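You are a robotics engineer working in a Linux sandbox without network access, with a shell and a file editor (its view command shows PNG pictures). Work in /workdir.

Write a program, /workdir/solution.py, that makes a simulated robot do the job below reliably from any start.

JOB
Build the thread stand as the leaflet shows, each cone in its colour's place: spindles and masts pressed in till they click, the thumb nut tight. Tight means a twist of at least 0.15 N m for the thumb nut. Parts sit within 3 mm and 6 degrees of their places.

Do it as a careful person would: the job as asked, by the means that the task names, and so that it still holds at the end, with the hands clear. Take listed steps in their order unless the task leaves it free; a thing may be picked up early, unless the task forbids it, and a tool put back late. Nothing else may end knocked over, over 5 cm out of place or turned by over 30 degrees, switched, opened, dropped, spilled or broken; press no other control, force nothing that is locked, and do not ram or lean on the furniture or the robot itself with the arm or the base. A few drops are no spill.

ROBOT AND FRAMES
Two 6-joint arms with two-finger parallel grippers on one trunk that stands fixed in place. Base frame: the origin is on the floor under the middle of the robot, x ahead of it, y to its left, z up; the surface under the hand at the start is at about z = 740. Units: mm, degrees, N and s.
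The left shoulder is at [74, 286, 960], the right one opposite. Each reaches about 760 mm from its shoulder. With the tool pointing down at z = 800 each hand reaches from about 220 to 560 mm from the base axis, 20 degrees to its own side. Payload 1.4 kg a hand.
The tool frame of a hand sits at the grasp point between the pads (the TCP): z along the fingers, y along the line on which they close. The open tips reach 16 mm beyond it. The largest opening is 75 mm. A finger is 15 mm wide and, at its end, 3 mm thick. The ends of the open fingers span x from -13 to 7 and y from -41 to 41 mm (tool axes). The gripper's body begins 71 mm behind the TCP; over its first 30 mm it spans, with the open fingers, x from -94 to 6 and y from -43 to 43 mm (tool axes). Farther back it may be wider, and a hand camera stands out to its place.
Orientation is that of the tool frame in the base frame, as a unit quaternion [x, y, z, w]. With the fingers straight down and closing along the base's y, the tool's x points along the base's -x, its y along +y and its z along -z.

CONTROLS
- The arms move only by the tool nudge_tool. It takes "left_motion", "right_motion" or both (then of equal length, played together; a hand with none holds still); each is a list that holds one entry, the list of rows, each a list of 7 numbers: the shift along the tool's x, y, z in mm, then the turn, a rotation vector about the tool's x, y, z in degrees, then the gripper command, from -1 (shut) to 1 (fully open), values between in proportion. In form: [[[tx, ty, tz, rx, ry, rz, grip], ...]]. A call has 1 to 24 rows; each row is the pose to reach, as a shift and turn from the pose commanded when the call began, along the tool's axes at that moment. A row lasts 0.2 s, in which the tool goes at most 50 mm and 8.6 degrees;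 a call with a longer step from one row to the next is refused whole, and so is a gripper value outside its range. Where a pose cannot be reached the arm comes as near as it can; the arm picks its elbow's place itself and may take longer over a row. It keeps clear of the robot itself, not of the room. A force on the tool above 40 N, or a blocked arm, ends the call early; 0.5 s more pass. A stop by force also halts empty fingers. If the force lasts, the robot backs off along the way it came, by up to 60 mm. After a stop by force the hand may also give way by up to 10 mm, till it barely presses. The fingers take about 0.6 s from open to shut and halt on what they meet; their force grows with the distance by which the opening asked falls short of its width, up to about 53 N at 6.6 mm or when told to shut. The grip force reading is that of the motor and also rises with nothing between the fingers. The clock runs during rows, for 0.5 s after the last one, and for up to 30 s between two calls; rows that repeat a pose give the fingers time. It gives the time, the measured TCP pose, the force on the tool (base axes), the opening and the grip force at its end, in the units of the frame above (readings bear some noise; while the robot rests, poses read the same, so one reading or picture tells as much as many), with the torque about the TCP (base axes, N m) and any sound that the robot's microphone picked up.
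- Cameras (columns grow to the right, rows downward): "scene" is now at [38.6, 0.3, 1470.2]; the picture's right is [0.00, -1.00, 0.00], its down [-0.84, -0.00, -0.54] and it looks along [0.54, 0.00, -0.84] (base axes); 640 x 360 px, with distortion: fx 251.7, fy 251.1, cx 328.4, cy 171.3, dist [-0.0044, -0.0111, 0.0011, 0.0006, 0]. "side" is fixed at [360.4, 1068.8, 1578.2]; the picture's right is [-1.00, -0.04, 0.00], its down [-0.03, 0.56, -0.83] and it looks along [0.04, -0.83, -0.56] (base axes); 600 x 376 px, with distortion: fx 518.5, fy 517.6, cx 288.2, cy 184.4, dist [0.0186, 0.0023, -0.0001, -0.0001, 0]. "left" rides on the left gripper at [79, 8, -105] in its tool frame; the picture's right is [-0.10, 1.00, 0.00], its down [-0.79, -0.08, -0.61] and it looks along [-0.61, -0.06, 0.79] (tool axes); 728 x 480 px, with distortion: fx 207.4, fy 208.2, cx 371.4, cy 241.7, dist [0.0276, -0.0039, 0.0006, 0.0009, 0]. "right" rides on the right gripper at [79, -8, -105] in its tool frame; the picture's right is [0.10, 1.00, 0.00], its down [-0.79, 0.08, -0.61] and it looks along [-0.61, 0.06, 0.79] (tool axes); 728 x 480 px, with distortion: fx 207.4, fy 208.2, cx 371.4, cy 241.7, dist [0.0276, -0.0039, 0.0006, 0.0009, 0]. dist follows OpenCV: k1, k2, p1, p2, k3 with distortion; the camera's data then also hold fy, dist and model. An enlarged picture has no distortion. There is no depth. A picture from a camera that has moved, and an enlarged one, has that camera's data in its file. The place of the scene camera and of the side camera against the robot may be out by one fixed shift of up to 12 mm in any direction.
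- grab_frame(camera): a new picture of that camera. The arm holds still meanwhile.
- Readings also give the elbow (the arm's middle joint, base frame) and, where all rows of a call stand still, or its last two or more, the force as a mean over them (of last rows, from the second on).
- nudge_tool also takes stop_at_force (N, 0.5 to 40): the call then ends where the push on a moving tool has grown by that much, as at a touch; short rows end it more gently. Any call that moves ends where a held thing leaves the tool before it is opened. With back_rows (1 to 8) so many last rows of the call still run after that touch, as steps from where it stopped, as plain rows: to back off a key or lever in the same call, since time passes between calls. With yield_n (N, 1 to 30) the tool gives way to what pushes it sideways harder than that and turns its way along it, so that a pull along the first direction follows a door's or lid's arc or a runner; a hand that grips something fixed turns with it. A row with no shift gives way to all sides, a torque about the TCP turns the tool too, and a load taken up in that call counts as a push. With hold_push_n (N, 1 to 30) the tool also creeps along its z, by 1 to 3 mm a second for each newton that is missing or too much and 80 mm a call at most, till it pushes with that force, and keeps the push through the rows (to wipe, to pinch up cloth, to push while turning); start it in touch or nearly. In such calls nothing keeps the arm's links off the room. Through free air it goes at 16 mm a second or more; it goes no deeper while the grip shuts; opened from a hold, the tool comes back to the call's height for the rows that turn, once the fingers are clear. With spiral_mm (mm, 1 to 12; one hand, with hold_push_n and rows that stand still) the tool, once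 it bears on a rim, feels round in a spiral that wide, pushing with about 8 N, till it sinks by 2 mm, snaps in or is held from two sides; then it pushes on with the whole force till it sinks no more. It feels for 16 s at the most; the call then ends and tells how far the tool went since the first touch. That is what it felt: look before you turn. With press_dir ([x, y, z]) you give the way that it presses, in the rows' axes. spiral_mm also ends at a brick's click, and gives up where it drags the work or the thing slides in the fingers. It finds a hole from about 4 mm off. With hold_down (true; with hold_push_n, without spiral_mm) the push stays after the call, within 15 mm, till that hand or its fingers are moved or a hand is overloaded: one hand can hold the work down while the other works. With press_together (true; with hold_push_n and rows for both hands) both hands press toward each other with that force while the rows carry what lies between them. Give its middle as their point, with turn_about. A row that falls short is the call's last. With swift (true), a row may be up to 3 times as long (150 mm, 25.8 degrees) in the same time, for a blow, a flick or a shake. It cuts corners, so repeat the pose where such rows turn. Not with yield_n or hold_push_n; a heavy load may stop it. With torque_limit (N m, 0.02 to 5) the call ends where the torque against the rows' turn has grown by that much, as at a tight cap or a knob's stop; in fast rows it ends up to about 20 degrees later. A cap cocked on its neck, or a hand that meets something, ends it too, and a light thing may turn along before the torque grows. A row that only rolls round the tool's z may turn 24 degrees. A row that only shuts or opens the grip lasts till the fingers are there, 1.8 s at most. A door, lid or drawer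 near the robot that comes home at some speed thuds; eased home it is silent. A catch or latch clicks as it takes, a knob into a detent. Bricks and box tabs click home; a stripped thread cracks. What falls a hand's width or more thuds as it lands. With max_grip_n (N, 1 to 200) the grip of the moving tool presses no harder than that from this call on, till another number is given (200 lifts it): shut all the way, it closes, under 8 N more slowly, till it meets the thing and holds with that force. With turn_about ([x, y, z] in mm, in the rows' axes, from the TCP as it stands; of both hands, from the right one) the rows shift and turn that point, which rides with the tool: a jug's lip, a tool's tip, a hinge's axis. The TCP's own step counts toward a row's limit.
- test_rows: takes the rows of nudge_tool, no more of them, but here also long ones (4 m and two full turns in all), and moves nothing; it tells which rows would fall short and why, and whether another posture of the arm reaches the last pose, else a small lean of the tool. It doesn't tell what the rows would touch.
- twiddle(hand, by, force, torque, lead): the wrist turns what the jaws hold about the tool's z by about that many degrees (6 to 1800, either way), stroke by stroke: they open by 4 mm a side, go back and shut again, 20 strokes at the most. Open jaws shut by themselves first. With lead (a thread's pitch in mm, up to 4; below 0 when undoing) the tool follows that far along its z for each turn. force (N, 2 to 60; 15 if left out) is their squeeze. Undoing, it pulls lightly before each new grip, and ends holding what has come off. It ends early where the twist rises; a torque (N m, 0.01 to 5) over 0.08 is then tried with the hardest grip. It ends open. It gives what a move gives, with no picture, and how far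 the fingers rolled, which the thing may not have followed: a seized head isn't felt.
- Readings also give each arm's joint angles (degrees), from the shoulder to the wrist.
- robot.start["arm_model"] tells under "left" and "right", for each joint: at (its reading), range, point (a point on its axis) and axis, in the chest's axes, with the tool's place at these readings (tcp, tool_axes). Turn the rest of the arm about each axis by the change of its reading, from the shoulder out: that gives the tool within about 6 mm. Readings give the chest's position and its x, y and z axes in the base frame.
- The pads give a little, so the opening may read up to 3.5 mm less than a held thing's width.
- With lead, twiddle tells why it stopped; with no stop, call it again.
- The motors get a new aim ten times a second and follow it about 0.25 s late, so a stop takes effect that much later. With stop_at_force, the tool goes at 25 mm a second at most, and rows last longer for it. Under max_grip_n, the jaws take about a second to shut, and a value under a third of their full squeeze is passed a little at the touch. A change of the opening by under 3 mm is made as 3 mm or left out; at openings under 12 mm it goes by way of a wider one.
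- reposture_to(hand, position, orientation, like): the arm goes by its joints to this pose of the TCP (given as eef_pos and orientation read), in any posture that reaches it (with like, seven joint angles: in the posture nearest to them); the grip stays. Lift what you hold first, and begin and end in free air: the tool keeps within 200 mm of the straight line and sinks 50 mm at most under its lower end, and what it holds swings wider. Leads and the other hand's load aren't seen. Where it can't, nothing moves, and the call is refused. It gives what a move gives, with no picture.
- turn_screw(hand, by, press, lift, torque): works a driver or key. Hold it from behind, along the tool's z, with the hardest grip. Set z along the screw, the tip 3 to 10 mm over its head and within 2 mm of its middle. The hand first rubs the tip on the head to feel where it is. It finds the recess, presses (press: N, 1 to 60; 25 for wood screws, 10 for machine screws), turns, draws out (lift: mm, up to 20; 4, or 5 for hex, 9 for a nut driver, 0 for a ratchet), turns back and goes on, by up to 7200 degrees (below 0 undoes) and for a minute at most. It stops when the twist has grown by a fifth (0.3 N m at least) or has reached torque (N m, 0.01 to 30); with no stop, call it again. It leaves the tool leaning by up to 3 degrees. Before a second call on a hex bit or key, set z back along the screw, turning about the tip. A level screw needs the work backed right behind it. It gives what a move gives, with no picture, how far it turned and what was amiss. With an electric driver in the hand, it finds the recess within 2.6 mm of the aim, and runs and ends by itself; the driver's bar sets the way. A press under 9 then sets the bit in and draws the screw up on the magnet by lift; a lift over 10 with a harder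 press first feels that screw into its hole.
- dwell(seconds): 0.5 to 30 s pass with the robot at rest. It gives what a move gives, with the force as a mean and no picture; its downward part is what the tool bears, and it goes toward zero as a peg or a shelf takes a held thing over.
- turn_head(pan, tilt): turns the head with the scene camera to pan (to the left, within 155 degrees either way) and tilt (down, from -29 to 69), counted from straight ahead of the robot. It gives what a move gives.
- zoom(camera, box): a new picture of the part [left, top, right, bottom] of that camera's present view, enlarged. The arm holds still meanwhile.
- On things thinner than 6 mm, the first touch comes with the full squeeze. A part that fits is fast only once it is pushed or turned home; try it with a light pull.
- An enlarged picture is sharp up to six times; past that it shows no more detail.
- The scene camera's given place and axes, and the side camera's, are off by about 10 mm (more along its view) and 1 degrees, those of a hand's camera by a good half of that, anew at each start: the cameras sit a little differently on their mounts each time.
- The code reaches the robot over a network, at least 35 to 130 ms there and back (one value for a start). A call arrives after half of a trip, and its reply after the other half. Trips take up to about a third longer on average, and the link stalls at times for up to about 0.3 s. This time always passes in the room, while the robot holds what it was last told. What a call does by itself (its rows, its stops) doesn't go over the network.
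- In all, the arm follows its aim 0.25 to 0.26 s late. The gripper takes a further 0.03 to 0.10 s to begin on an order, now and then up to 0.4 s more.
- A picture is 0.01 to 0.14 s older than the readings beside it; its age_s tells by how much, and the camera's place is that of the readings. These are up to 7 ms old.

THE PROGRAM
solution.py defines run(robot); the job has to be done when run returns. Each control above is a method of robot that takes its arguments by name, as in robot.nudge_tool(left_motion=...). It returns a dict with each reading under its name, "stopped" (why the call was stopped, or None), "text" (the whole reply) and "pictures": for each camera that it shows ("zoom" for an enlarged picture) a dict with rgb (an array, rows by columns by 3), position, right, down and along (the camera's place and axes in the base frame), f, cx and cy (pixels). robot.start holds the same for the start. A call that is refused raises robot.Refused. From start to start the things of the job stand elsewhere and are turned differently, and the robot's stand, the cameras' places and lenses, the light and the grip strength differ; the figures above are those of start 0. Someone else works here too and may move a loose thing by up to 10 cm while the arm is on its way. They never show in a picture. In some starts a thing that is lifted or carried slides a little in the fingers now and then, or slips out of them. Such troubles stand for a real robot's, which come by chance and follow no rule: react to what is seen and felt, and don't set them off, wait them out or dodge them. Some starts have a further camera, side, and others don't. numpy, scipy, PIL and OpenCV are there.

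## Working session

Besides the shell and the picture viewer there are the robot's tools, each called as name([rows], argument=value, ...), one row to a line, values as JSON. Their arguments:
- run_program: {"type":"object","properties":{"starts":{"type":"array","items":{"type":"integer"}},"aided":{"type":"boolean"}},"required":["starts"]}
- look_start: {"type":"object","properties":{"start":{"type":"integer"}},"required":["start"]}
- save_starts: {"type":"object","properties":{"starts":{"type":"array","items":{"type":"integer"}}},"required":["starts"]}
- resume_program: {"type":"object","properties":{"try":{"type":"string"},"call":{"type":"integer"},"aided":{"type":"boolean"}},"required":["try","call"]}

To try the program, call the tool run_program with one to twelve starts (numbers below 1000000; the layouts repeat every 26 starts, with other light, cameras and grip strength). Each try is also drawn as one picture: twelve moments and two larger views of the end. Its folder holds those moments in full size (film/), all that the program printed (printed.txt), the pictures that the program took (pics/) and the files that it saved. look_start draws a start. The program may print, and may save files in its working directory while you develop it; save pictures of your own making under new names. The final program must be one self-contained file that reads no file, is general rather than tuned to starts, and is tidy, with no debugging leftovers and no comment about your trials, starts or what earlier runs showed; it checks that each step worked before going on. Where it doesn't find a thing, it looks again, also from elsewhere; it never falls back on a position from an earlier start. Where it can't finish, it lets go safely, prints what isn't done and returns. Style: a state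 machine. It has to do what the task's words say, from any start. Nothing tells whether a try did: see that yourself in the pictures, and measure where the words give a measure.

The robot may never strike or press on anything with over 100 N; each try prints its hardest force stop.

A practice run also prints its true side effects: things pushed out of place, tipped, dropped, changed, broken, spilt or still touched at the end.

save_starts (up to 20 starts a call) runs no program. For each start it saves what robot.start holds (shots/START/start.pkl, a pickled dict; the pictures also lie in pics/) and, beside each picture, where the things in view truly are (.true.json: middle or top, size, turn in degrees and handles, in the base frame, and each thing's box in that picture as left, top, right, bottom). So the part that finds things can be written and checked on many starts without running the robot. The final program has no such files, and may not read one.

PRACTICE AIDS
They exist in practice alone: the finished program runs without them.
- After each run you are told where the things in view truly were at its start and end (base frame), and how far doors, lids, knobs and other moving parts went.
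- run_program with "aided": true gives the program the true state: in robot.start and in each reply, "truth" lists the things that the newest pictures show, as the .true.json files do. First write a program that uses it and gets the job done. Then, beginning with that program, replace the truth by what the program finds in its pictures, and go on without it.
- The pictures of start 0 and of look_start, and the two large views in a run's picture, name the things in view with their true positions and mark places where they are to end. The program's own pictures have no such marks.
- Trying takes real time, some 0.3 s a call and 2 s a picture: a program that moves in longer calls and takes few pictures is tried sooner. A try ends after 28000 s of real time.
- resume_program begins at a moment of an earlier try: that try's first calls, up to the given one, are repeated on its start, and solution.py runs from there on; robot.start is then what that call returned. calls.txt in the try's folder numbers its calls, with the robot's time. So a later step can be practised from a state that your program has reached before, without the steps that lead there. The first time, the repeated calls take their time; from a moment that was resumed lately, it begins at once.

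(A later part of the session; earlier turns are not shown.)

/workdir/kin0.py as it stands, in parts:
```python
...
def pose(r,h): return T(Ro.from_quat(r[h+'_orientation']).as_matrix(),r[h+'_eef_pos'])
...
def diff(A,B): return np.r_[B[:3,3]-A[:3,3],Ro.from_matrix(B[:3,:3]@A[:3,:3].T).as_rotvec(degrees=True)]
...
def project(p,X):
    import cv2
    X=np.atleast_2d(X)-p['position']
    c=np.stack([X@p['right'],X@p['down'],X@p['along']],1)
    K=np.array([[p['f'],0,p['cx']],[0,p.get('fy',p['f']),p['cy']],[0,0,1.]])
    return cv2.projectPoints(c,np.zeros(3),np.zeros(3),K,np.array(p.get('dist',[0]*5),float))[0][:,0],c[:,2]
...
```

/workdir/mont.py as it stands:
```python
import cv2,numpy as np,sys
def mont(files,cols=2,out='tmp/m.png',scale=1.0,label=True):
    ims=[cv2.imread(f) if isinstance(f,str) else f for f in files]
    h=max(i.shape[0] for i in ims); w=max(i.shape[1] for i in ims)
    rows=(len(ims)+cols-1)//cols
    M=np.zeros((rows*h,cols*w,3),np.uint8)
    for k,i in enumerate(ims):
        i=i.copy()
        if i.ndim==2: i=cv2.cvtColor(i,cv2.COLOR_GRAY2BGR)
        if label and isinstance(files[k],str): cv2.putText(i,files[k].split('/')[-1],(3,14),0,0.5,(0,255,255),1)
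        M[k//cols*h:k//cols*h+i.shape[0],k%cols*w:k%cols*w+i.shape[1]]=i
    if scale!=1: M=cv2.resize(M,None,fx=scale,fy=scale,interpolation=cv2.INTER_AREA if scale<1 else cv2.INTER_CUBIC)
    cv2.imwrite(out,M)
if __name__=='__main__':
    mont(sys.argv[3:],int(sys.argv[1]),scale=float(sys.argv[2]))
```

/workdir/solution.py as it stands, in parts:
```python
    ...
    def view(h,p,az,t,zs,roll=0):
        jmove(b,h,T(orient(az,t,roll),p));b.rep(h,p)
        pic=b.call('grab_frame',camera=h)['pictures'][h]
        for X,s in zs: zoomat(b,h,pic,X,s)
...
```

View /workdir/tmp/m.png

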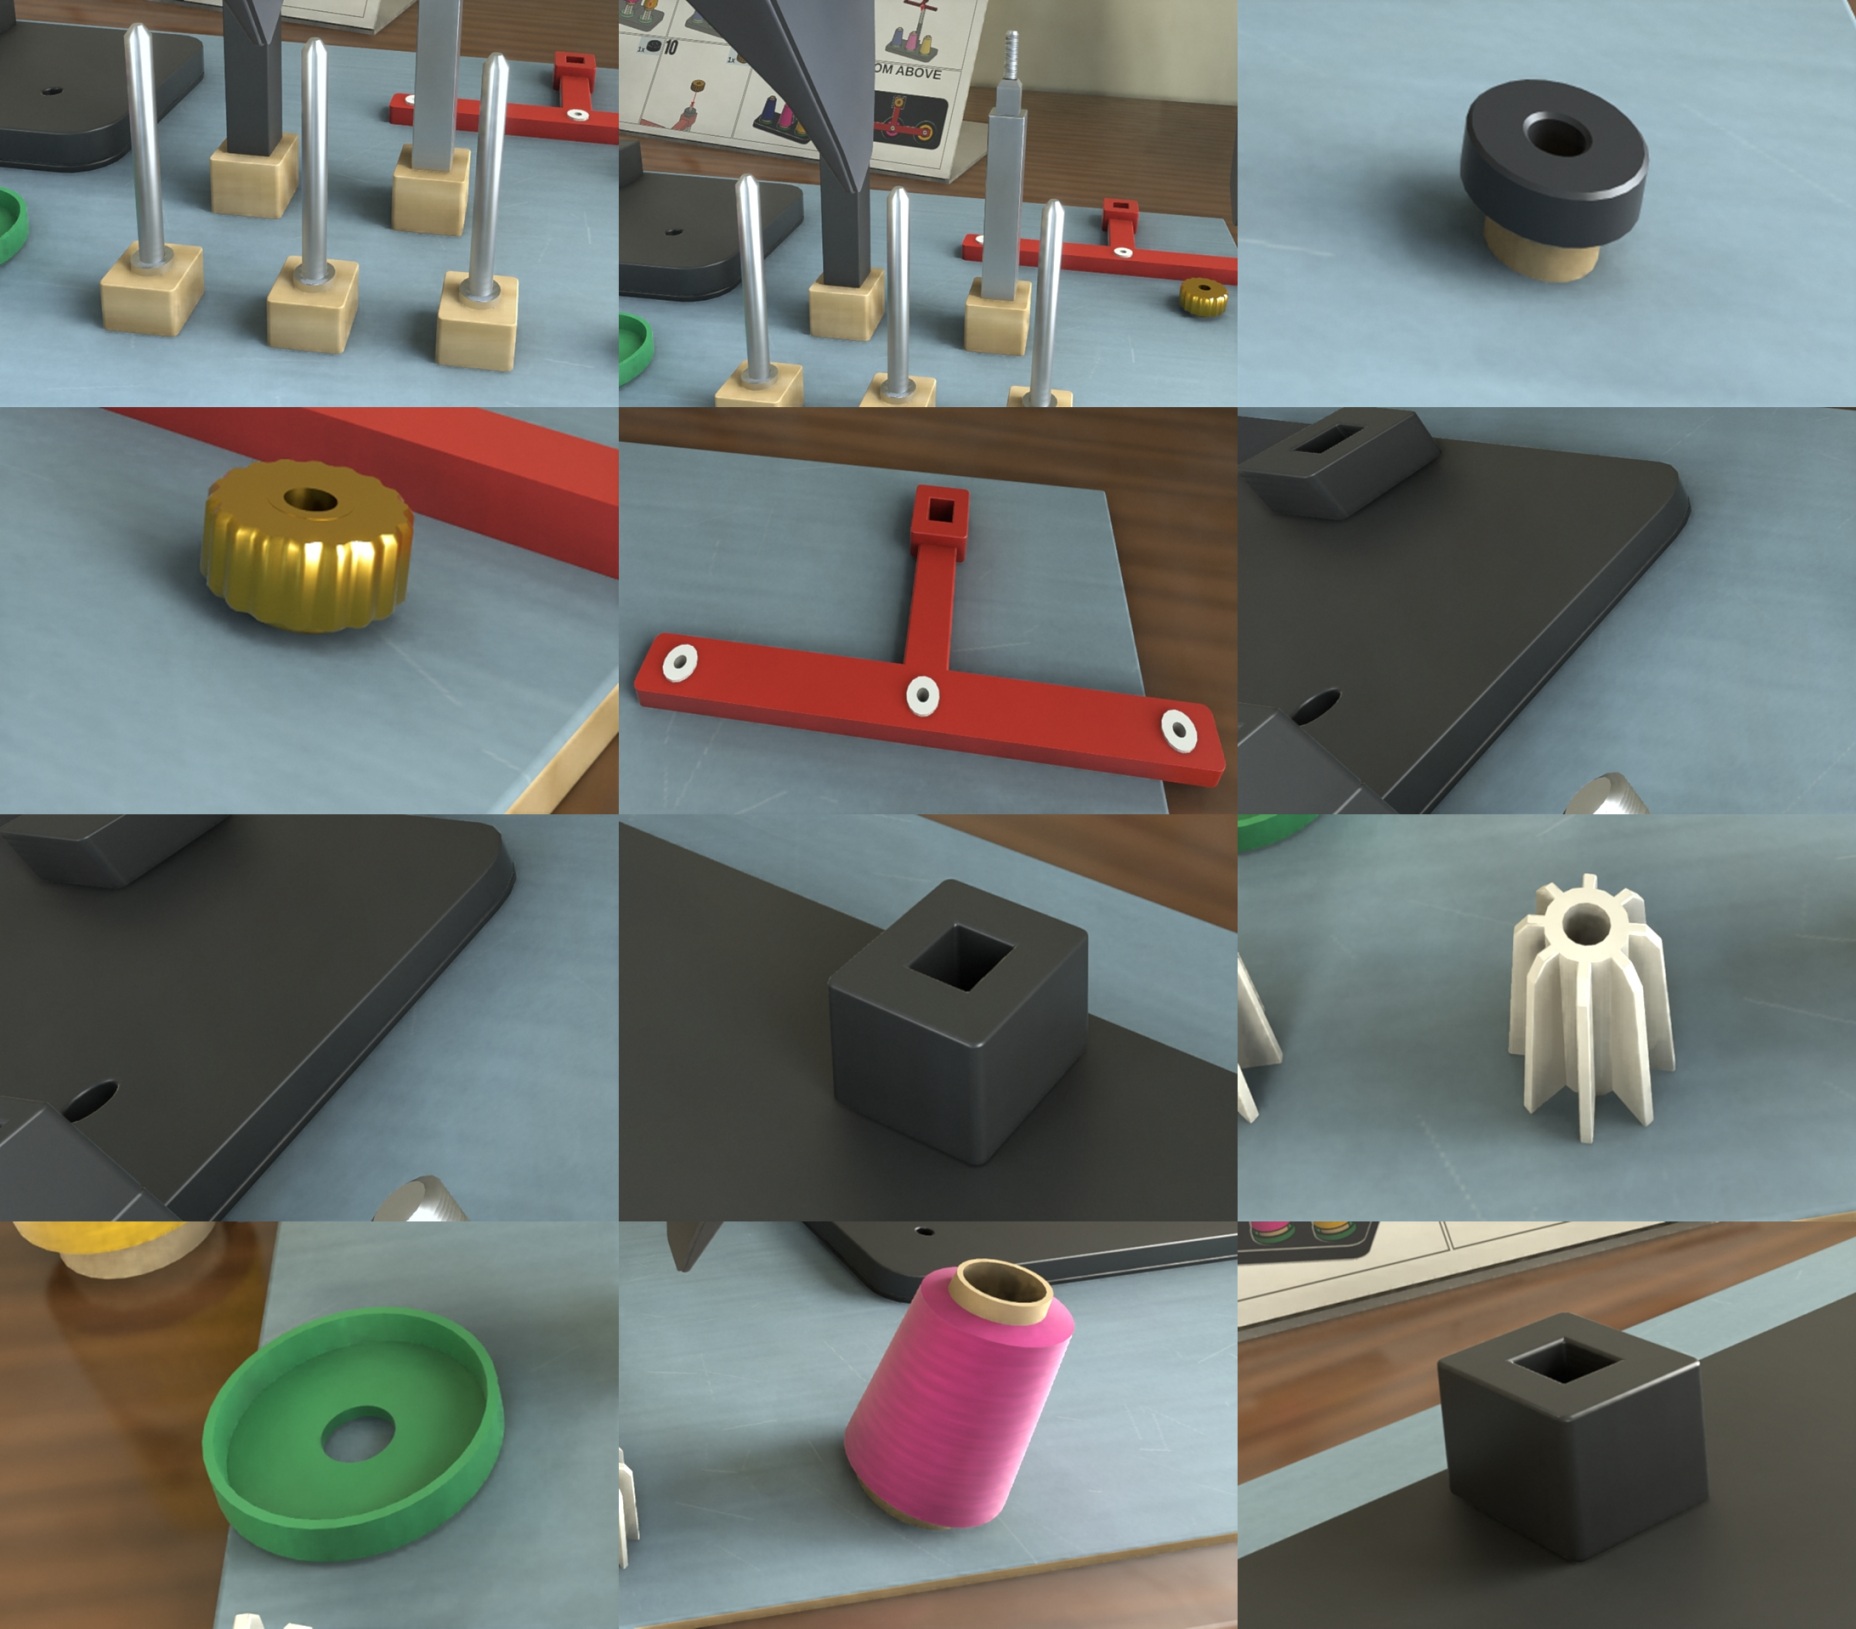

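```bash
cd /workdir
mkdir -p src; cat > src/10_math.py <<'E'
# ---------------------------------------------------------------- geometry

EX, EY, EZ = np.eye(3)
inv = np.linalg.inv
norm = np.linalg.norm


def unit(v):
    v = np.asarray(v, float)
    return v / np.maximum(norm(v, axis=-1, keepdims=True), 1e-9)


def rotation(vector):
    """Rotation matrix of a rotation vector in degrees."""
    return cv2.Rodrigues(np.radians(np.asarray(vector, float)))[0]


def rotvec(R):
    return Rotation.from_matrix(R).as_rotvec(degrees=True)


def frame(R=None, p=(0, 0, 0)):
    M = np.eye(4)
    if R is not None:
        M[:3, :3] = R
    M[:3, 3] = p
    return M


def shift(x=0.0, y=0.0, z=0.0):
    return frame(None, (x, y, z))


def spin(degrees):
    return frame(rotation(EZ * degrees))


def apply(M, points):
    return np.asarray(points, float) @ M[:3, :3].T + M[:3, 3]


def change(A, B):
    """Shift (mm) and turn (degrees), in world axes, that take pose A to pose B."""
    return np.r_[B[:3, 3] - A[:3, 3], rotvec(B[:3, :3] @ A[:3, :3].T)]


def moved(A, d):
    d = np.asarray(d, float)
    R = rotation(d[3:]) @ A[:3, :3] if len(d) > 3 else A[:3, :3]
    return frame(R, A[:3, 3] + d[:3])


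def angle(a, b):
    return float(np.degrees(np.arccos(np.clip(unit(a) @ unit(b), -1, 1))))


def bearing(v):
    return float(np.degrees(np.arctan2(v[1], v[0])))


def heading(degrees):
    return np.array([np.cos(np.radians(degrees)), np.sin(np.radians(degrees)), 0.0])


def wrap(degrees, period=360.0):
    return (degrees + period / 2) % period - period / 2


def swing(a, b):
    """The smallest rotation that takes direction a to direction b."""
    axis = np.cross(a, b)
    return rotation(unit(axis) * angle(a, b)) if norm(axis) > 1e-9 else np.eye(3)


def aimed(azimuth, pitch, roll=0.0):
    """Tool orientation: fingers towards the azimuth, so far under the horizontal."""
    return rotation(EZ * azimuth) @ rotation(EY * (pitch - 90)) @ np.diag([-1.0, 1, -1]) @ rotation(EZ * roll)
E
cat > src/20_shape.py <<'E'
# ---------------------------------------------------------------- shapes

def circle(radius, centre=(0, 0), count=32):
    a = np.arange(count) * 2 * np.pi / count
    return np.c_[np.cos(a), np.sin(a)] * radius + centre


def rectangle(x0, x1, y0, y1, radius=0.0):
    corners = np.array([[x1, y1], [x0, y1], [x0, y0], [x1, y0]], float)
    if not radius:
        return corners
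    inner = corners - radius * np.array([[1, 1], [-1, 1], [-1, -1], [1, -1]])
    return np.array([c + radius * heading(90 * k + a)[:2] for k, c in enumerate(inner) for a in range(0, 91, 15)])


def square(side, x=0.0):
    return rectangle(x - side / 2, x + side / 2, -side / 2, side / 2)


def level(outline, z):
    return np.c_[outline, np.full(len(outline), float(z))]


class Shape:
    """What a thing looks like (edges and round flanks) and the room it takes (convex solids)."""

    def __init__(self, step=1.0):
        self.step = step
        self.edges = np.zeros((0, 12))
        self.flanks = []
        self.solids = []
        self.corners = []

    def edge(self, a, b, normal, other=None):
        a, b = np.asarray(a, float), np.asarray(b, float)
        count = max(1, int(round(norm(b - a) / self.step + 0.01)))
        points = a + np.outer((np.arange(count) + 0.5) / count, b - a)
        rest = np.r_[(b - a) / count, normal, normal if other is None else other]
        self.edges = np.vstack([self.edges, np.c_[points, np.tile(rest, (count, 1))]])
        return self

    def rim(self, outline, z, up=1, hole=False):
        ring = level(outline, z)
        for a, b in zip(ring, np.roll(ring, -1, 0)):
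            self.edge(a, b, EZ * up, None if hole else unit(np.cross(b - a, EZ)))
        return self

    def solid(self, points):
        planes = ConvexHull(points).equations
        self.solids.append(planes[np.unique(planes.round(3), axis=0, return_index=True)[1]])
        self.corners.append(np.asarray(points, float))
        return self

    def prism(self, outline, z0, z1, foot=True, top=True):
        if foot:
            self.rim(outline, z0, -1)
        if top:
            self.rim(outline, z1)
        if len(outline) == 4:
            ring = level(outline, z0)
            for before, a, after in zip(np.roll(ring, 1, 0), ring, np.roll(ring, -1, 0)):
                self.edge(a, a + EZ * (z1 - z0), unit(np.cross(a - before, EZ)), unit(np.cross(after - a, EZ)))
        return self.solid(np.vstack([level(outline, z0), level(outline, z1)]))

    def drum(self, z0, r0, z1, r1, foot=True, top=True):
        if foot:
            self.rim(circle(r0), z0, -1)
        if top:
            self.rim(circle(r1), z1)
        self.flanks.append((z0, r0, z1, r1, max(2, int(round((z1 - z0) / self.step + 0.01)))))
        return self.solid(np.vstack([level(circle(r0, count=16), z0), level(circle(r1, count=16), z1)]))

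    def outline(self, eye):
        """Edge points, their steps along the edge, and which of them face an eye at this place."""
        e = self.edges
        sight = unit(eye - e[:, :3])
        facing = [np.maximum((sight * e[:, 6:9]).sum(1), (sight * e[:, 9:]).sum(1)) > 0.08]
        points, steps = [e[:, :3]], [e[:, 3:6]]
        for z0, r0, z1, r1, count in self.flanks:
            cosine = (r0 + (r1 - r0) * (eye[2] - z0) / (z1 - z0)) / max(norm(eye[:2]), 1e-6)
            for side in (-1, 1):
                out = heading(bearing(eye) + side * np.degrees(np.arccos(np.clip(cosine, -1, 1))))
                a, b = out * r0 + EZ * z0, out * r1 + EZ * z1
                points.append(a + np.outer((np.arange(count) + 0.5) / count, b - a))
                steps.append(np.tile((b - a) / count, (count, 1)))
                facing.append(np.full(count, abs(cosine) < 0.95))
        return np.vstack(points), np.vstack(steps), np.concatenate(facing)

    def hides(self, eye, points, margin):
        """Which points are behind this shape, grown by the margin."""
        hidden = np.zeros(len(points), bool)
        rays = points - eye
        for planes in self.solids:
            room = margin - planes[:, :3] @ eye - planes[:, 3]
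            rate = rays @ planes[:, :3].T
            t = room / np.where(np.abs(rate) < 1e-9, 1e-9, rate)
            enter = np.where(rate < 0, t, 0).max(1)
            leave = np.where(rate >= 0, t, 1).min(1)
            hidden |= np.maximum(enter, 0) < np.minimum(leave, 1)
        return hidden

    def distance(self, points):
        """A lower bound of each point's distance; below zero inside."""
        return np.min([(points @ s[:, :3].T + s[:, 3]).max(1) for s in self.solids], axis=0)

    @functools.cached_property
    def ball(self):
        points = np.vstack(self.corners)
        middle = (points.min(0) + points.max(0)) / 2
        return middle, float(norm(points - middle, axis=1).max())
E
cat > src/30_vision.py <<'E'
# ---------------------------------------------------------------- seeing

class Body:
    """Anything with a pose: a part, a fixture or a camera."""

    def __init__(self, kind, pose, shape=None):
        self.kind = kind
        self.pose = pose
        self.shape = shape or SHAPES.get(kind)

    @property
    def at(self):
        return self.pose[:3, 3]

    @property
    def axis(self):
        return self.pose[:3, 2]

    @property
    def middle(self):
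        return apply(self.pose, self.shape.ball[0])


def camera_pose(picture):
    u, _, vt = np.linalg.svd(np.array([picture['right'], picture['down'], picture['along']], float).T)
    return frame(u @ vt, picture['position'])


class View:
    """A picture, and the camera (a Body) that took it."""

    def __init__(self, picture, eye):
        self.eye = eye
        self.rgb = np.asarray(picture['rgb'])
        self.size = np.array(self.rgb.shape[1::-1])
        self.f = np.array([picture['f'], picture.get('fy', picture['f'])], float)
        self.c = np.array([picture['cx'], picture['cy']], float) + PIXEL_ORIGIN
        self.dist = np.array(picture.get('dist', np.zeros(5)), float)

    @functools.cached_property
    def tone(self):
        return cv2.GaussianBlur(np.log(self.rgb.astype(np.float32) + 25), (0, 0), 0.8)

    def project(self, points):
        """Pixels and depths of world points."""
        c = (np.asarray(points, float) - self.eye.at) @ self.eye.pose[:3, :3]
        xy = np.clip(c[..., :2] / np.maximum(c[..., 2:], 1.0), -2.6, 2.6)
        if self.dist.any():
            k1, k2, p1, p2, k3 = self.dist
            x, y = xy[..., 0], xy[..., 1]
            r = np.minimum(x * x + y * y, 5.0)
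            s = 1 + r * (k1 + r * (k2 + r * k3))
            xy = np.stack([x * s + 2 * p1 * x * y + p2 * (r + 2 * x * x),
                           y * s + 2 * p2 * x * y + p1 * (r + 2 * y * y)], -1)
        return xy * self.f + self.c, c[..., 2]

    def covers(self, points, border=3):
        uv, depth = self.project(points)
        return (depth > 15) & (uv > border).all(-1) & (uv < self.size - 1 - border).all(-1)

    def on_level(self, uv, z):
        """Where the rays of these pixels meet the height z."""
        K = np.array([[self.f[0], 0, self.c[0]], [0, self.f[1], self.c[1]], [0, 0, 1]])
        xy = cv2.undistortPoints(np.asarray(uv, float).reshape(-1, 1, 2), K, self.dist)[:, 0]
        rays = np.c_[xy, np.ones(len(xy))] @ self.eye.pose[:3, :3].T
        points = self.eye.at + rays * ((z - self.eye.at[2]) / np.minimum(rays[:, 2:], -1e-3))
        return points.reshape(np.shape(uv)[:-1] + (3,))

    def sample(self, image, uv):
        uv = np.asarray(uv, np.float32)
        return cv2.remap(image, uv[..., 0], uv[..., 1], cv2.INTER_LINEAR, borderMode=cv2.BORDER_REPLICATE)


def hidden(eye, points, bodies, margin):
    """Which points one of the bodies hides from an eye at this place."""
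    covered = np.zeros(len(points), bool)
    rays = unit(points - eye)
    for body in bodies:
        way = body.middle - eye
        along = rays @ way
        near = (way @ way - np.maximum(along, 0) ** 2 < (body.shape.ball[1] + abs(margin)) ** 2) & ~covered
        if near.any():
            back = inv(body.pose)
            covered[near] = body.shape.hides(apply(back, eye), apply(back, points[near]), margin)
    return covered


class Trace:
    """The visible edge points of one body in one view, and the picture's contrast across them."""

    def __init__(self, view, body, others, spacing=5.0):
        self.view, self.body = view, body
        eye = apply(inv(body.pose), view.eye.at)
        local, steps, facing = body.shape.outline(eye)
        points = apply(body.pose, local)
        index = np.flatnonzero(facing & view.covers(points))
        uv = view.project(points[index])[0]
        along = view.project(apply(body.pose, local[index] + steps[index]))[0] - uv
        run = np.floor(np.cumsum(norm(along, axis=1)) / spacing)
        keep = np.flatnonzero(np.diff(run, prepend=-1) > 0)
        keep = keep[~body.shape.hides(eye, local[index[keep]], -0.35)]
        keep = keep[~hidden(view.eye.at, points[index[keep]], [b for b in others if b is not body], -0.35)]
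        self.index = index[keep]
        self.points, self.uv, self.along = points[self.index], uv[keep], unit(along[keep])
        self.across = self.along @ np.array([[0.0, 1], [-1, 0]])
        self.rate = np.stack([((view.project(self.points + d * 0.2)[0] - self.uv) * self.across).sum(1) / 0.2
                              for d in np.eye(3)], 1)

    def jacobian(self, mover):
        """Pixels across the edge for each millimetre and degree that the mover goes."""
        sign = 1 if mover is self.body else -1 if mover is self.view.eye else 0
        return sign * np.c_[self.rate, np.cross(self.points - mover.at, self.rate) * np.pi / 180]

    def contrast(self, reach):
        """For each point, the step in tone at each pixel from -reach to reach across the edge."""
        offsets = np.arange(-reach - 1, reach + 2)
        grid = self.uv[:, None] + offsets[None, :, None] * self.across[:, None]
        lanes = [self.view.sample(self.view.tone, grid + k * self.along[:, None]) for k in (-2, 0, 2)]
        mean = sum(lanes) / 3
        across = norm(mean[:, 2:] - mean[:, :-2], axis=2) / 2
        along = norm(lanes[2] - lanes[0], axis=2)[:, 1:-1] / 4
        return np.maximum(across - along, 0)

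    def ridges(self, reach):
        """Strength (0 to 1) of the edges found across each point, and their exact offsets."""
        g = self.contrast(reach + 1)
        before, here, after = g[:, :-2], g[:, 1:-1], g[:, 2:]
        peak = (here >= before) & (here > after)
        fine = 0.5 * (after - before) / np.maximum(2 * here - before - after, 1e-6)
        strength = here ** 2 / (here ** 2 + EDGE_CONTRAST ** 2)
        return np.where(peak, strength, 0), np.arange(-reach, reach + 1) + np.where(peak, fine, 0)

    def support(self, slack=1.5):
        """For each point, how clearly the picture has an edge there."""
        if not len(self.uv):
            return np.zeros(0)
        strength, offsets = self.ridges(int(slack + 1))
        return (strength * (np.abs(offsets) <= slack)).max(1)


def spread(mm, degrees):
    """Covariance of a pose; each figure is one number or one per world axis."""
    return np.diag(np.r_[np.broadcast_to(mm, 3), np.broadcast_to(degrees, 3)].astype(float) ** 2 + 1e-8)


class Fit:
    """Moves bodies and cameras, as far as their covariances allow, till edges and pictures agree."""

    def __init__(self, pairs, free, scenery=()):
        self.pairs = pairs
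        self.movers = list(free)
        self.start = [m.pose.copy() for m in self.movers]
        self.prior = block_diag(*free.values())
        self.cov = self.prior
        self.scenery = list(dict.fromkeys([*scenery, *(body for _, body in pairs)]))

    def traces(self, spacing=5.0):
        traces = [Trace(view, body, self.scenery, spacing) for view, body in self.pairs]
        return [t for t in traces if len(t.uv)]

    def jacobian(self, trace):
        return np.hstack([trace.jacobian(m) for m in self.movers])

    def offset(self):
        return np.concatenate([change(a, m.pose) for a, m in zip(self.start, self.movers)])

    def move(self, step):
        for k, mover in enumerate(self.movers):
            mover.pose = moved(mover.pose, step[6 * k:6 * k + 6])

    def search(self, scale=1.0, draws=1500):
        """Tries many poses round the present one and takes the best."""
        traces = self.traces(9.0)
        if not traces:
            return self
        root = np.linalg.cholesky(self.prior) * scale
        J = np.vstack([self.jacobian(t) for t in traces]) @ root
        doubt = norm(J, axis=1)
        reach = int(np.clip(3 * np.percentile(doubt, 90), 4, 90))
        ridges = np.vstack([t.ridges(reach)[0] for t in traces]).astype(np.float32)
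        keep = np.flatnonzero(doubt < reach / 1.5)
        keep = keep[::len(keep) // 400 + 1]
        J, ridges, doubt = J[keep].astype(np.float32), ridges[keep], np.median(doubt)
        rows = np.arange(len(J)) * ridges.shape[1] + reach
        dice = np.random.default_rng(1)
        elite, width = np.zeros((1, len(root)), np.float32), 1.3
        while True:
            blur = max(1.0, 0.3 * width * doubt)
            near = np.exp(-0.5 * (np.subtract.outer(*[np.arange(2 * reach + 1)] * 2) / blur) ** 2)
            field = np.minimum(ridges @ near.astype(np.float32), 1).ravel()
            noise = dice.standard_normal((draws, len(root)), np.float32) * width
            tried = np.vstack([elite, elite[dice.integers(len(elite), size=draws)] + noise])
            cells = np.clip(np.rint(tried @ J.T), -reach, reach).astype(np.int32) + rows
            score = field[cells].mean(1) - 0.002 * (tried ** 2).sum(1)
            elite = tried[np.argsort(-score)[:25]]
            width *= 0.55
            if width * doubt < 0.7:
                break
        self.move(root @ elite[0])
        return self

    def refine(self, gates=(4.0, 2.5, 1.5, 1.0)):
        information = inv(self.prior)
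        for gate in gates:
            traces = self.traces()
            if not traces:
                break
            J = np.vstack([self.jacobian(t) for t in traces])
            found = [t.ridges(int(2 * gate + 2)) for t in traces]
            strength, offsets = (np.vstack(x) for x in zip(*found))
            rows, away, step = np.arange(len(J)), self.offset(), np.zeros(len(self.prior))
            for _ in range(4):
                weight = strength * np.exp(-0.5 * ((offsets - (J @ step)[:, None]) / gate) ** 2)
                best = weight.argmax(1)
                w = weight[rows, best] / EDGE_NOISE ** 2
                self.cov = inv(information + J.T @ (J * w[:, None]))
                step = self.cov @ (J.T @ (w * offsets[rows, best]) - information @ away)
            self.move(step)
        return self

    def support(self, body=None):
        """The share of a body's visible edges that the pictures confirm, and how many were tested."""
        found = [Trace(v, b, self.scenery).support() for v, b in self.pairs if body in (None, b)]
        found = np.concatenate(found or [np.zeros(0)])
        return (float(found.mean()) if len(found) else 0.0), len(found)

    def doubt(self, mover):
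        k = 6 * self.movers.index(mover)
        return self.cov[k:k + 6, k:k + 6]
E
cat > src/00_head.py <<'E'
"""Builds the thread stand as its leaflet shows."""

import functools

import cv2
import numpy as np
from scipy.linalg import block_diag
from scipy.spatial import ConvexHull
from scipy.spatial.transform import Rotation

PIXEL_ORIGIN = -0.5
EDGE_CONTRAST = 0.03
EDGE_NOISE = 2.0
E
cat > build.py <<'E'
import glob,sys,re
def build(dev):
    out=[]
    for f in sorted(glob.glob('/workdir/src/*.py')):
        if f.endswith('_dev.py') and not dev: continue
        L=open(f).read().rstrip('\n').split('\n')
        if not dev: L=[l for l in L if not l.rstrip().endswith('#DEV')]
        out.append('\n'.join(L))
    return '\n\n\n'.join(out)+'\n'
open('/workdir/lib.py','w').write(build(True))
if len(sys.argv)>1: open('/workdir/solution.py','w').write(build(sys.argv[1]=='dev'))
E
cat > dims.py <<'E'
from lib import *
import lib
D=dict(matx=340.,maty=900.,matt=9.,bx0=-42.,bx1=88.,by=130.,br=20.,bh=18.,bf=2.,hr=4.3,hy=85.,sx=65.,ss=32.,sh=48.,si=14.,
 spr=4.,spc=7.,spc0=15.,spc1=18.,spt=93.,blk=24.,blkh=19.,mblk=28.,mblkh=24.,bm0=22.,bmi=12.,sm0=22.,sm1=116.,sm2=130.,smq=11.,smr=3.,
 dr=29.,dri=27.,dh=11.,dhole=8.,df=2.,hr0=17.,hr1=12.5,hz=40.,hcore=8.,hh=4.5,
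 c0r=22.,c0=7.,c1r=27.,c2r=19.,c2=98.,c3r=12.,c3i=10.,nr=12.,nh=12.,n0=1.,nhole=3.,colr=11.,colh=3.5,
 gx=65.,gw=9.,gl=98.,gh=12.,ghub=12.,ghubh=16.,gi=6.,gs=8.,gsh=12.,ge=5.)
def make(D):
    d=type('d',(),D);S={}
    S['mat']=Shape(4).rim(rectangle(-d.matx/2,d.matx/2,-d.maty/2,d.maty/2),0,hole=True).solid(np.vstack([level(rectangle(-d.matx/2,d.matx/2,-d.maty/2,d.maty/2),z) for z in(-9,-1)]))
    s=Shape(1).prism(rectangle(d.bx0,d.bx1,-d.by,d.by,d.br),d.bf,d.bh,foot=False).prism(square(d.ss,d.sx),d.bh,d.sh,foot=False).rim(square(d.si,d.sx),d.sh,hole=True)
    for y in(-d.hy,0,d.hy): s.rim(circle(d.hr,(0,y),20),d.bh,hole=True)
    S['base']=s
    S['spindle']=Shape().drum(d.spc0,d.spc,d.spc1,d.spc).drum(d.spc1,d.spr,d.spt,d.spr,False,False).drum(d.spt,d.spr,99,1.5,False,True)
    S['block']=Shape().prism(square(d.blk),0,d.blkh)
    S['mblock']=Shape().prism(square(d.mblk),0,d.mblkh)
    S['black']=Shape().prism(square(18),d.bm0,132).rim(square(d.bmi),132,hole=True)
    S['silver']=Shape().prism(square(16),d.sm0,d.sm1).prism(square(d.smq),d.sm1,d.sm2,False,False).drum(d.sm2+1,d.smr,148,d.smr,False)
    S['dish']=Shape().drum(0,d.dr,d.dh,d.dr).rim(circle(d.dri),d.dh,hole=True)
    s=Shape().rim(circle(d.hh),45,hole=True).rim(circle(d.hcore),45,hole=True)
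    for k in range(8):
        o=heading(45*k);t=heading(45*k+90)
        for sg in(-1,1): s.edge(o*d.hr0+t*sg,o*d.hr1+t*sg+EZ*d.hz,o,t*sg)
    S['holder']=s.solid(np.vstack([level(circle(d.hr0-3,count=8),0),level(circle(d.hr1-3,count=8),44)]))
    S['cone']=Shape().drum(0,d.c0r,d.c0,d.c0r-.5,True,False).drum(d.c0,d.c1r,d.c2,d.c2r).drum(d.c2,d.c3r+.5,105,d.c3r).rim(circle(d.c3i),105,hole=True)
    S['nut']=Shape().drum(d.n0,d.nr,d.nh,d.nr).rim(circle(d.nhole),d.nh,hole=True)
    S['collar']=Shape().drum(0.5,d.colr,7.5,d.colr).rim(circle(d.colh),8,hole=True)
    s=Shape().prism(square(2*d.ghub),0,d.ghubh).rim(square(2*d.gi),d.ghubh,hole=True).prism(rectangle(-d.gx-d.gw,-d.gx+d.gw,-d.gl,d.gl),0,d.gh).prism(rectangle(-d.gx,-d.ghub+1,-d.gs,d.gs),0,d.gsh)
    for y in(-85,0,85): s.rim(circle(d.ge,(-d.gx,y),16),d.gh+1,hole=True)
    S['guide']=s
    return S
E
cat > off.py <<'E'
import json,glob,pickle,os,sys
from lib import *
import lib
from mont import mont
np.set_printoptions(precision=2,suppress=True,linewidth=170)
def loadpic(f):
    d=json.load(open(f.replace('.png','.json')));d['rgb']=cv2.imread(f)[:,:,::-1].copy();return d
def draw(view,bodies,scenery=(),sc=1,flip=False):
    im=cv2.resize(view.rgb[:,:,::-1],None,fx=sc,fy=sc,interpolation=cv2.INTER_CUBIC)
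    for b in bodies:
        t=Trace(view,b,[*bodies,*scenery],5/sc)
        for uv,s in zip(t.uv,t.support()):
            u,v=np.rint((uv+.5)*sc-.5).astype(int);im[v,u]=(0,255,0) if s>.4 else (0,0,255)
    return im[::-1,::-1].copy() if flip else im
E
echo 'SHAPES = {}' > src/25_parts.py; python3 build.py; cat > t1.py <<'E'
from off import *
from dims import *
lib.SHAPES.update(make(D))
P='runs/007_start1/pics/'
pics=[loadpic(P+f'{i:03d}_zoom.png') for i in range(1,9)]+[loadpic(P+'000_scene.png')]
eye=Body('eye',camera_pose(pics[0]));V=[View(p,eye) for p in pics]
B=[Body('spindle',shift(430,y,753)) for y in(-190,-245,-300)]+[Body('black',shift(505,-200,752)),Body('silver',shift(505,-275,752)),Body('collar',shift(430,-365,757))]
B+=[Body('dish',shift(503,395,749)),Body('dish',shift(450,-99,749)),Body('cone',shift(676,207,749)),Body('cone',shift(411,186,749)),Body('cone',shift(597,459,740))]
f=Fit([(v,b) for v in V[-1:] for b in B],{eye:spread(8,1)}).search().refine();print(f.offset(),f.support())
f=Fit([(v,b) for v in V for b in B],{eye:spread(5,.4)}).search(.3).refine();print(f.offset(),f.support())
mont([draw(v,B) for v in V[:8]],3)
pickle.dump(eye.pose,open('tmp/eye.pkl','wb'))
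E
time python3 t1.py
```

```text
[ 9.09 10.66 -6.46  0.34 -0.19 -0.09] (0.8055955767631531, 281)
[ 0.4   0.81 -0.02  0.04 -0.   -0.14] (0.7824859181350664, 1568)
real	0m1.063s
user	0m1.330s
sys	0m0.073s
```

View /workdir/tmp/m.png

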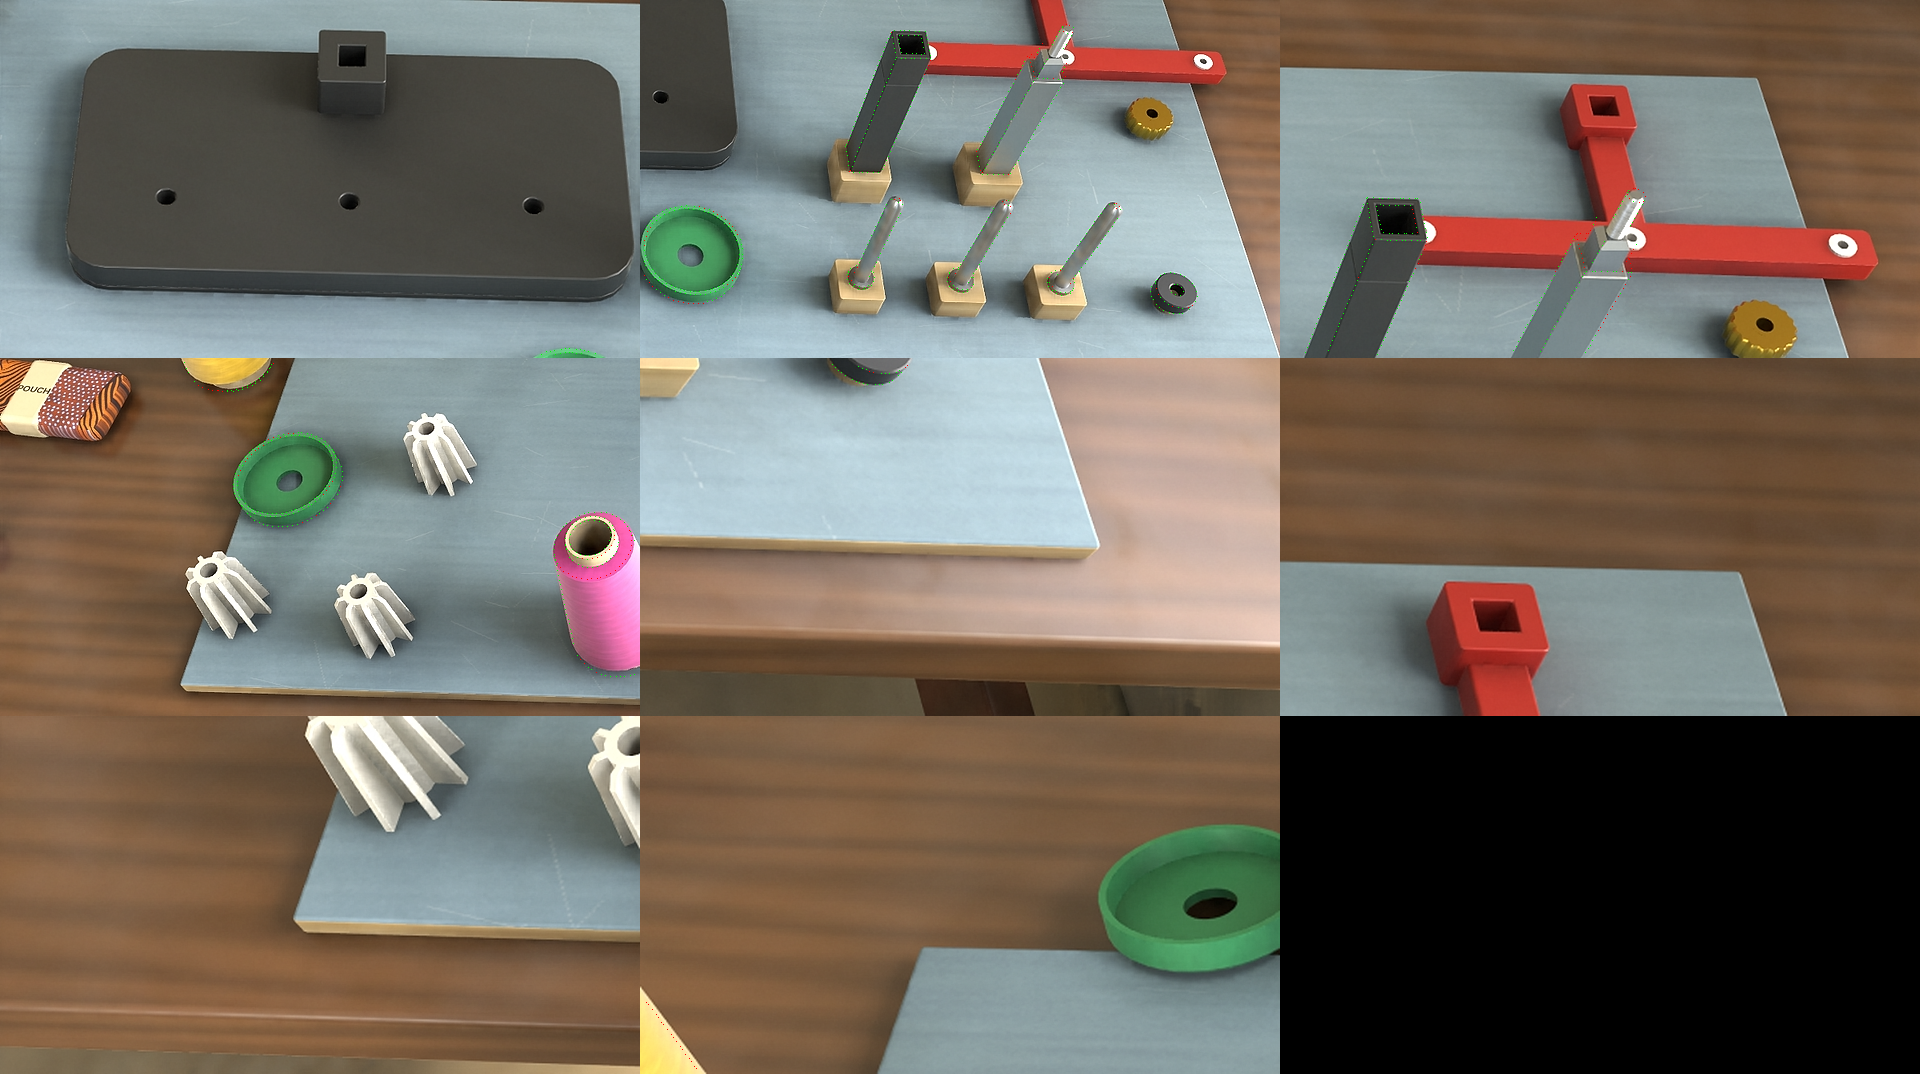

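```bash
cd /workdir; cat > t2.py <<'E'
from off import *
P='runs/007_start1/pics/'
eye=Body('eye',pickle.load(open('tmp/eye.pkl','rb')));V=[View(loadpic(P+f'{i:03d}_zoom.png'),eye) for i in range(1,9)]
for k,uv,z in [(4,(1099,546),749),(5,(1741,572),749),(6,(294,919),749),(7,(923,948),749),(0,(166,197),767),(0,(349,201),767),(0,(534,205),767),(0,(352,56),797),(0,(349,272),767),(0,(250,51),767),(0,(76,170),767),(0,(630,170),767),(1,(1152,114),761),(2,(1604,106),765),(2,(1843,245),762),(2,(1633,240),762),(4,(1000,628),740)]:
    print(k,V[k].on_level((uv[0]%640,uv[1]%358),z))
E
python3 t2.py
```

```text
4 [ 375.42 -419.25  749.  ]
5 [ 693.27 -419.4   749.  ]
6 [375.17 419.   749.  ]
7 [692.84 418.52 749.  ]
0 [550.75  85.01 767.  ]
0 [551.09  -0.05 767.  ]
0 [551.45 -85.64 767.  ]
0 [613.46   0.05 797.  ]
0 [511.69  -0.46 767.  ]
0 [640.33  49.61 767.  ]
0 [565.04 128.37 767.  ]
0 [ 573.01 -131.54  767.  ]
1 [ 551.59 -383.07  761.  ]
2 [ 660.89 -340.75  765.  ]
2 [ 591.99 -423.88  762.  ]
2 [ 591.95 -339.43  762.  ]
4 [ 354.21 -390.13  740.  ]
```

```bash
cd /workdir; cat > bundle.py <<'E'
from off import *
from dims import *
def bundle(D,pairs,free,scenery,gates,sig=2.,fixed=(),make=make,extra=None):
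    keys=[k for k in D if k not in fixed]
    f=Fit(pairs,free,scenery);D0=dict(D)
    for gate in gates:
        S=make(D)
        for b in f.scenery:
            if b.kind in S: b.shape=S[b.kind]
        tr=f.traces();J=np.vstack([f.jacobian(t) for t in tr]);cols=[]
        base=[t.body.shape.outline(apply(inv(t.body.pose),t.view.eye.at))[0] for t in tr]
        for k in keys:
            for e in(.003,-.003):
                S2=make({**D,k:D[k]+e});c=[]
                for t,b0 in zip(tr,base):
                    if t.body.kind not in S2: c.append(np.zeros(len(t.uv)));continue
                    p=S2[t.body.kind].outline(apply(inv(t.body.pose),t.view.eye.at))[0]
                    if p.shape!=b0.shape: c=None;break
                    c.append((((p-b0)[t.index]@t.body.pose[:3,:3].T)*t.rate).sum(1)/e)
                if c is not None: break
            cols.append(np.concatenate(c) if c is not None else np.zeros(len(J)))
        J=np.c_[J,np.array(cols).T];info=block_diag(inv(f.prior),np.eye(len(keys))/sig**2)
        st,of=(np.vstack(x) for x in zip(*[t.ridges(int(2*gate+2)) for t in tr]))
        rows=np.arange(len(J));away=np.r_[f.offset(),[D[k]-D0[k] for k in keys]];step=np.zeros(len(away))
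        for _ in range(6):
            w=st*np.exp(-.5*((of-(J@step)[:,None])/gate)**2);b=w.argmax(1);w=w[rows,b]/1.
            C=inv(info+J.T@(J*w[:,None]));step=C@(J.T@(w*of[rows,b])-info@away)
        n=len(f.prior);f.move(step[:n])
        for k,s in zip(keys,step[n:]): D[k]+=s
    S=make(D)
    for b in f.scenery:
        if b.kind in S: b.shape=S[b.kind]
    print(' '.join(f'{k}={D[k]:.2f}({s:.2f})' for k,s in zip(keys,np.sqrt(np.diag(C))[n:])));return f
E
cat > t3.py <<'E'
from bundle import *
D.update(matx=318.,maty=838.,bx0=-39.,bx1=90.,sx=63.,gx=69.)
lib.SHAPES.update(make(D))
P='runs/007_start1/pics/'
eye=Body('eye',pickle.load(open('tmp/eye.pkl','rb')));V=[View(loadpic(P+f'{i:03d}_zoom.png'),eye) for i in range(1,9)]
fix=[Body('spindle',shift(430,y,753)) for y in(-190,-245,-300)]+[Body('black',shift(505,-200,752)),Body('silver',shift(505,-275,752)),Body('collar',shift(430,-365,757))]
fix+=[Body('block',shift(430,y,749)) for y in(-190,-245,-300)]+[Body('mblock',shift(505,y,749)) for y in(-200,-275)]
mat=Body('mat',shift(534,0,749));base=Body('base',shift(551,0,749))
L=[mat,base,Body('dish',shift(503,395,749)),Body('dish',shift(450,-99,749)),Body('cone',shift(676,207,749)),Body('cone',shift(411,186,749)),Body('cone',shift(597,459,740)),Body('nut',shift(551.6,-383,749)),Body('guide',shift(661,-340.7,749)@spin(-1))]
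L+=[Body('holder',shift(x,y,749)@spin(a)) for x,y,a in[(410,318,-15),(420,400,134),(514,306,-113)]]
B=fix+L
free={eye:spread(10,1),**{b:spread([1,1,0],[0,0,1 if b.kind in('guide','holder') else 0]) for b in L}}
pairs=[(v,b) for v in V for b in B]
bundle(D,pairs,free,B,(4,3,2,1.5),sig=1)
eyes=[]
for i,zs in [(10,(11,12,13)),(15,(16,17,18)),(22,(23,24,25,26)),(29,(30,31,32)),(34,(35,36,37,38)),(40,(41,42)),(45,(46,47))]:
    p=loadpic(glob.glob(P+f'{i:03d}_*.png')[0]);e=Body('eye',camera_pose(p));v=View(p,e);e.read=e.pose.copy()
    Fit([(v,b) for b in B],{e:spread(5,3)}).search(draws=4000)
    f=Fit([(v,b) for b in B],{e:spread(3,1)}).search().refine();print(i,change(e.read,e.pose),f.support())
    vs=[v]+[View(loadpic(P+f'{z:03d}_zoom.png'),e) for z in zs];V+=vs;pairs+=[(v,b) for v in vs for b in B];free[e]=spread(3,1);eyes.append(e)
bundle(D,pairs,free,B,(8,6,4,3,2,1.5,1.5),sig=2)
for e in eyes: print(change(e.read,e.pose))
for b in L: print(b.kind,b.at,rotvec(b.pose[:3,:3])[2])
pickle.dump((D,V,B),open('tmp/b.pkl','wb'))
mont([draw(V[k],B,flip=True) for k in (9,10,14,17,23,26,27,29,35)],3,scale=.9)
E
time python3 t3.py
```

```text
matx=319.65(0.15) maty=839.53(0.25) matt=9.00(1.00) bx0=-38.74(0.14) bx1=89.94(0.18) by=130.06(0.15) br=19.65(0.28) bh=18.07(0.73) bf=2.00(1.00) hr=4.23(0.09) hy=85.21(0.17) sx=62.95(0.70) ss=31.85(0.15) sh=47.98(0.80) si=12.64(0.24) spr=3.86(0.05) spc=6.81(0.10) spc0=14.34(0.33) spc1=17.30(0.26) spt=94.42(0.80) blk=24.60(0.08) blkh=17.83(0.14) mblk=28.57(0.13) mblkh=24.57(0.21) bm0=22.58(0.37) bmi=12.77(0.13) sm0=22.75(0.39) sm1=113.25(0.15) sm2=130.00(1.00) smq=10.06(0.13) smr=3.04(0.07) dr=27.92(0.06) dri=27.99(0.06) dh=10.64(0.23) dhole=8.00(1.00) df=2.00(1.00) hr0=17.38(0.06) hr1=13.99(0.10) hz=40.13(1.00) hcore=7.91(0.07) hh=4.45(0.07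) c0r=20.96(0.44) c0=7.58(0.45) c1r=27.67(0.13) c2r=19.74(0.07) c2=96.05(0.24) c3r=11.68(0.09) c3i=10.37(0.11) nr=11.72(0.07) nh=12.22(0.60) n0=1.33(0.63) nhole=3.16(0.13) colr=10.84(0.06) colh=3.58(0.22) gx=66.93(0.12) gw=9.02(0.04) gl=97.98(0.16) gh=9.85(0.09) ghub=11.70(0.03) ghubh=15.85(0.12) gi=5.42(0.05) gs=7.56(0.04) gsh=9.79(0.14) ge=5.76(0.08)
10 [-4.76  3.57 -4.09 -0.18 -0.43 -0.4 ] (0.7747313496477564, 874)
15 [-6.41  1.86 -2.8  -0.34  0.21 -0.53] (0.673194169998169, 921)
22 [-4.34 -1.42 -5.01  0.58 -0.02  0.2 ] (0.8345485003451216, 479)
29 [-6.21  3.83 -4.37 -0.5  -0.23 -0.27] (0.7950798366749904, 628)
34 [-2.39  0.86  0.79  2.99  0.11 -0.82] (0.7723942194364867, 960)
40 [-1.72 -0.59  1.43  3.14 -0.24  0.37] (0.8055983788718463, 862)
45 [-1.9  -1.88  0.11  3.21 -0.91  0.46] (0.7764764419002117, 791)
matx=319.57(0.08) maty=839.95(0.16) matt=9.00(2.00) bx0=-39.07(0.04) bx1=89.78(0.04) by=130.01(0.04) br=19.85(0.11) bh=19.19(0.03) bf=2.00(2.00) hr=4.21(0.02) hy=85.04(0.05) sx=67.04(0.04) ss=30.96(0.02) sh=44.46(0.04) si=12.55(0.05) spr=3.76(0.01) spc=6.72(0.03) spc0=13.98(0.08) spc1=17.01(0.05) spt=95.21(0.18) blk=24.71(0.03) blkh=17.77(0.04) mblk=28.37(0.04) mblkh=24.53(0.05) bm0=22.42(0.08) bmi=12.80(0.14) sm0=22.49(0.11) sm1=111.71(0.09) sm2=130.00(2.00) smq=10.07(0.10) smr=1.97(0.02) dr=28.16(0.02) dri=28.17(0.02) dh=10.54(0.04) dhole=8.00(2.00) df=2.00(2.00) hr0=17.34(0.02) hr1=13.92(0.17) hz=40.12(1.99) hcore=7.97(0.02) hh=4.44(0.02) c0r=20.23(0.11) c0=6.07(0.08) c1r=27.94(0.04) c2r=19.74(0.02) c2=96.08(0.04) c3r=10.23(0.03) c3i=10.29(0.04) nr=12.53(0.02) nh=14.20(0.03) n0=3.75(0.04) nhole=3.26(0.03) colr=10.93(0.01) colh=4.14(0.02) gx=66.89(0.06) gw=9.03(0.01) gl=97.78(0.05) gh=9.80(0.02) ghub=11.75(0.02) ghubh=15.77(0.05) gi=5.38(0.04) gs=7.62(0.03) gsh=9.70(0.06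) ge=5.83(0.02)
[-5.2   2.99 -3.88 -0.15 -0.44 -0.4 ]
[-6.14  3.39 -4.76 -0.28 -0.12 -0.55]
[-5.77  4.05 -3.78 -0.27 -0.16 -0.45]
[-6.13  4.12 -3.92 -0.5  -0.18 -0.29]
[-2.87 -0.13  1.96  3.16  0.1  -0.76]
[-2.34 -0.95  1.23  3.2  -0.43  0.41]
[-2.57 -1.13 -0.45  3.16 -1.16  0.5 ]
mat [534.41   0.34 749.  ] -1.3318198254162357e-06
base [550.53   0.03 749.  ] 2.5891977910416476e-06
dish [503.48 397.05 749.  ] -1.4781767086902189e-08
dish [450.   -97.57 749.  ] -5.1089193190049605e-09
cone [676.37 207.65 749.  ] -3.986383105880223e-10
cone [411.1  186.33 749.  ] -3.1900583835691436e-09
cone [597.82 459.63 740.  ] -9.03886895856688e-10
nut [ 550.37 -381.86  749.  ] 3.736414099787619e-09
guide [ 661.94 -340.99  749.  ] -0.7734339864168861
holder [410.07 318.55 749.  ] -15.647468101786322
holder [419.92 400.75 749.  ] 134.1265407371705
holder [514.19 306.41 749.  ] -113.53710778719991
real	0m49.839s
user	0m52.907s
sys	0m0.684s
```

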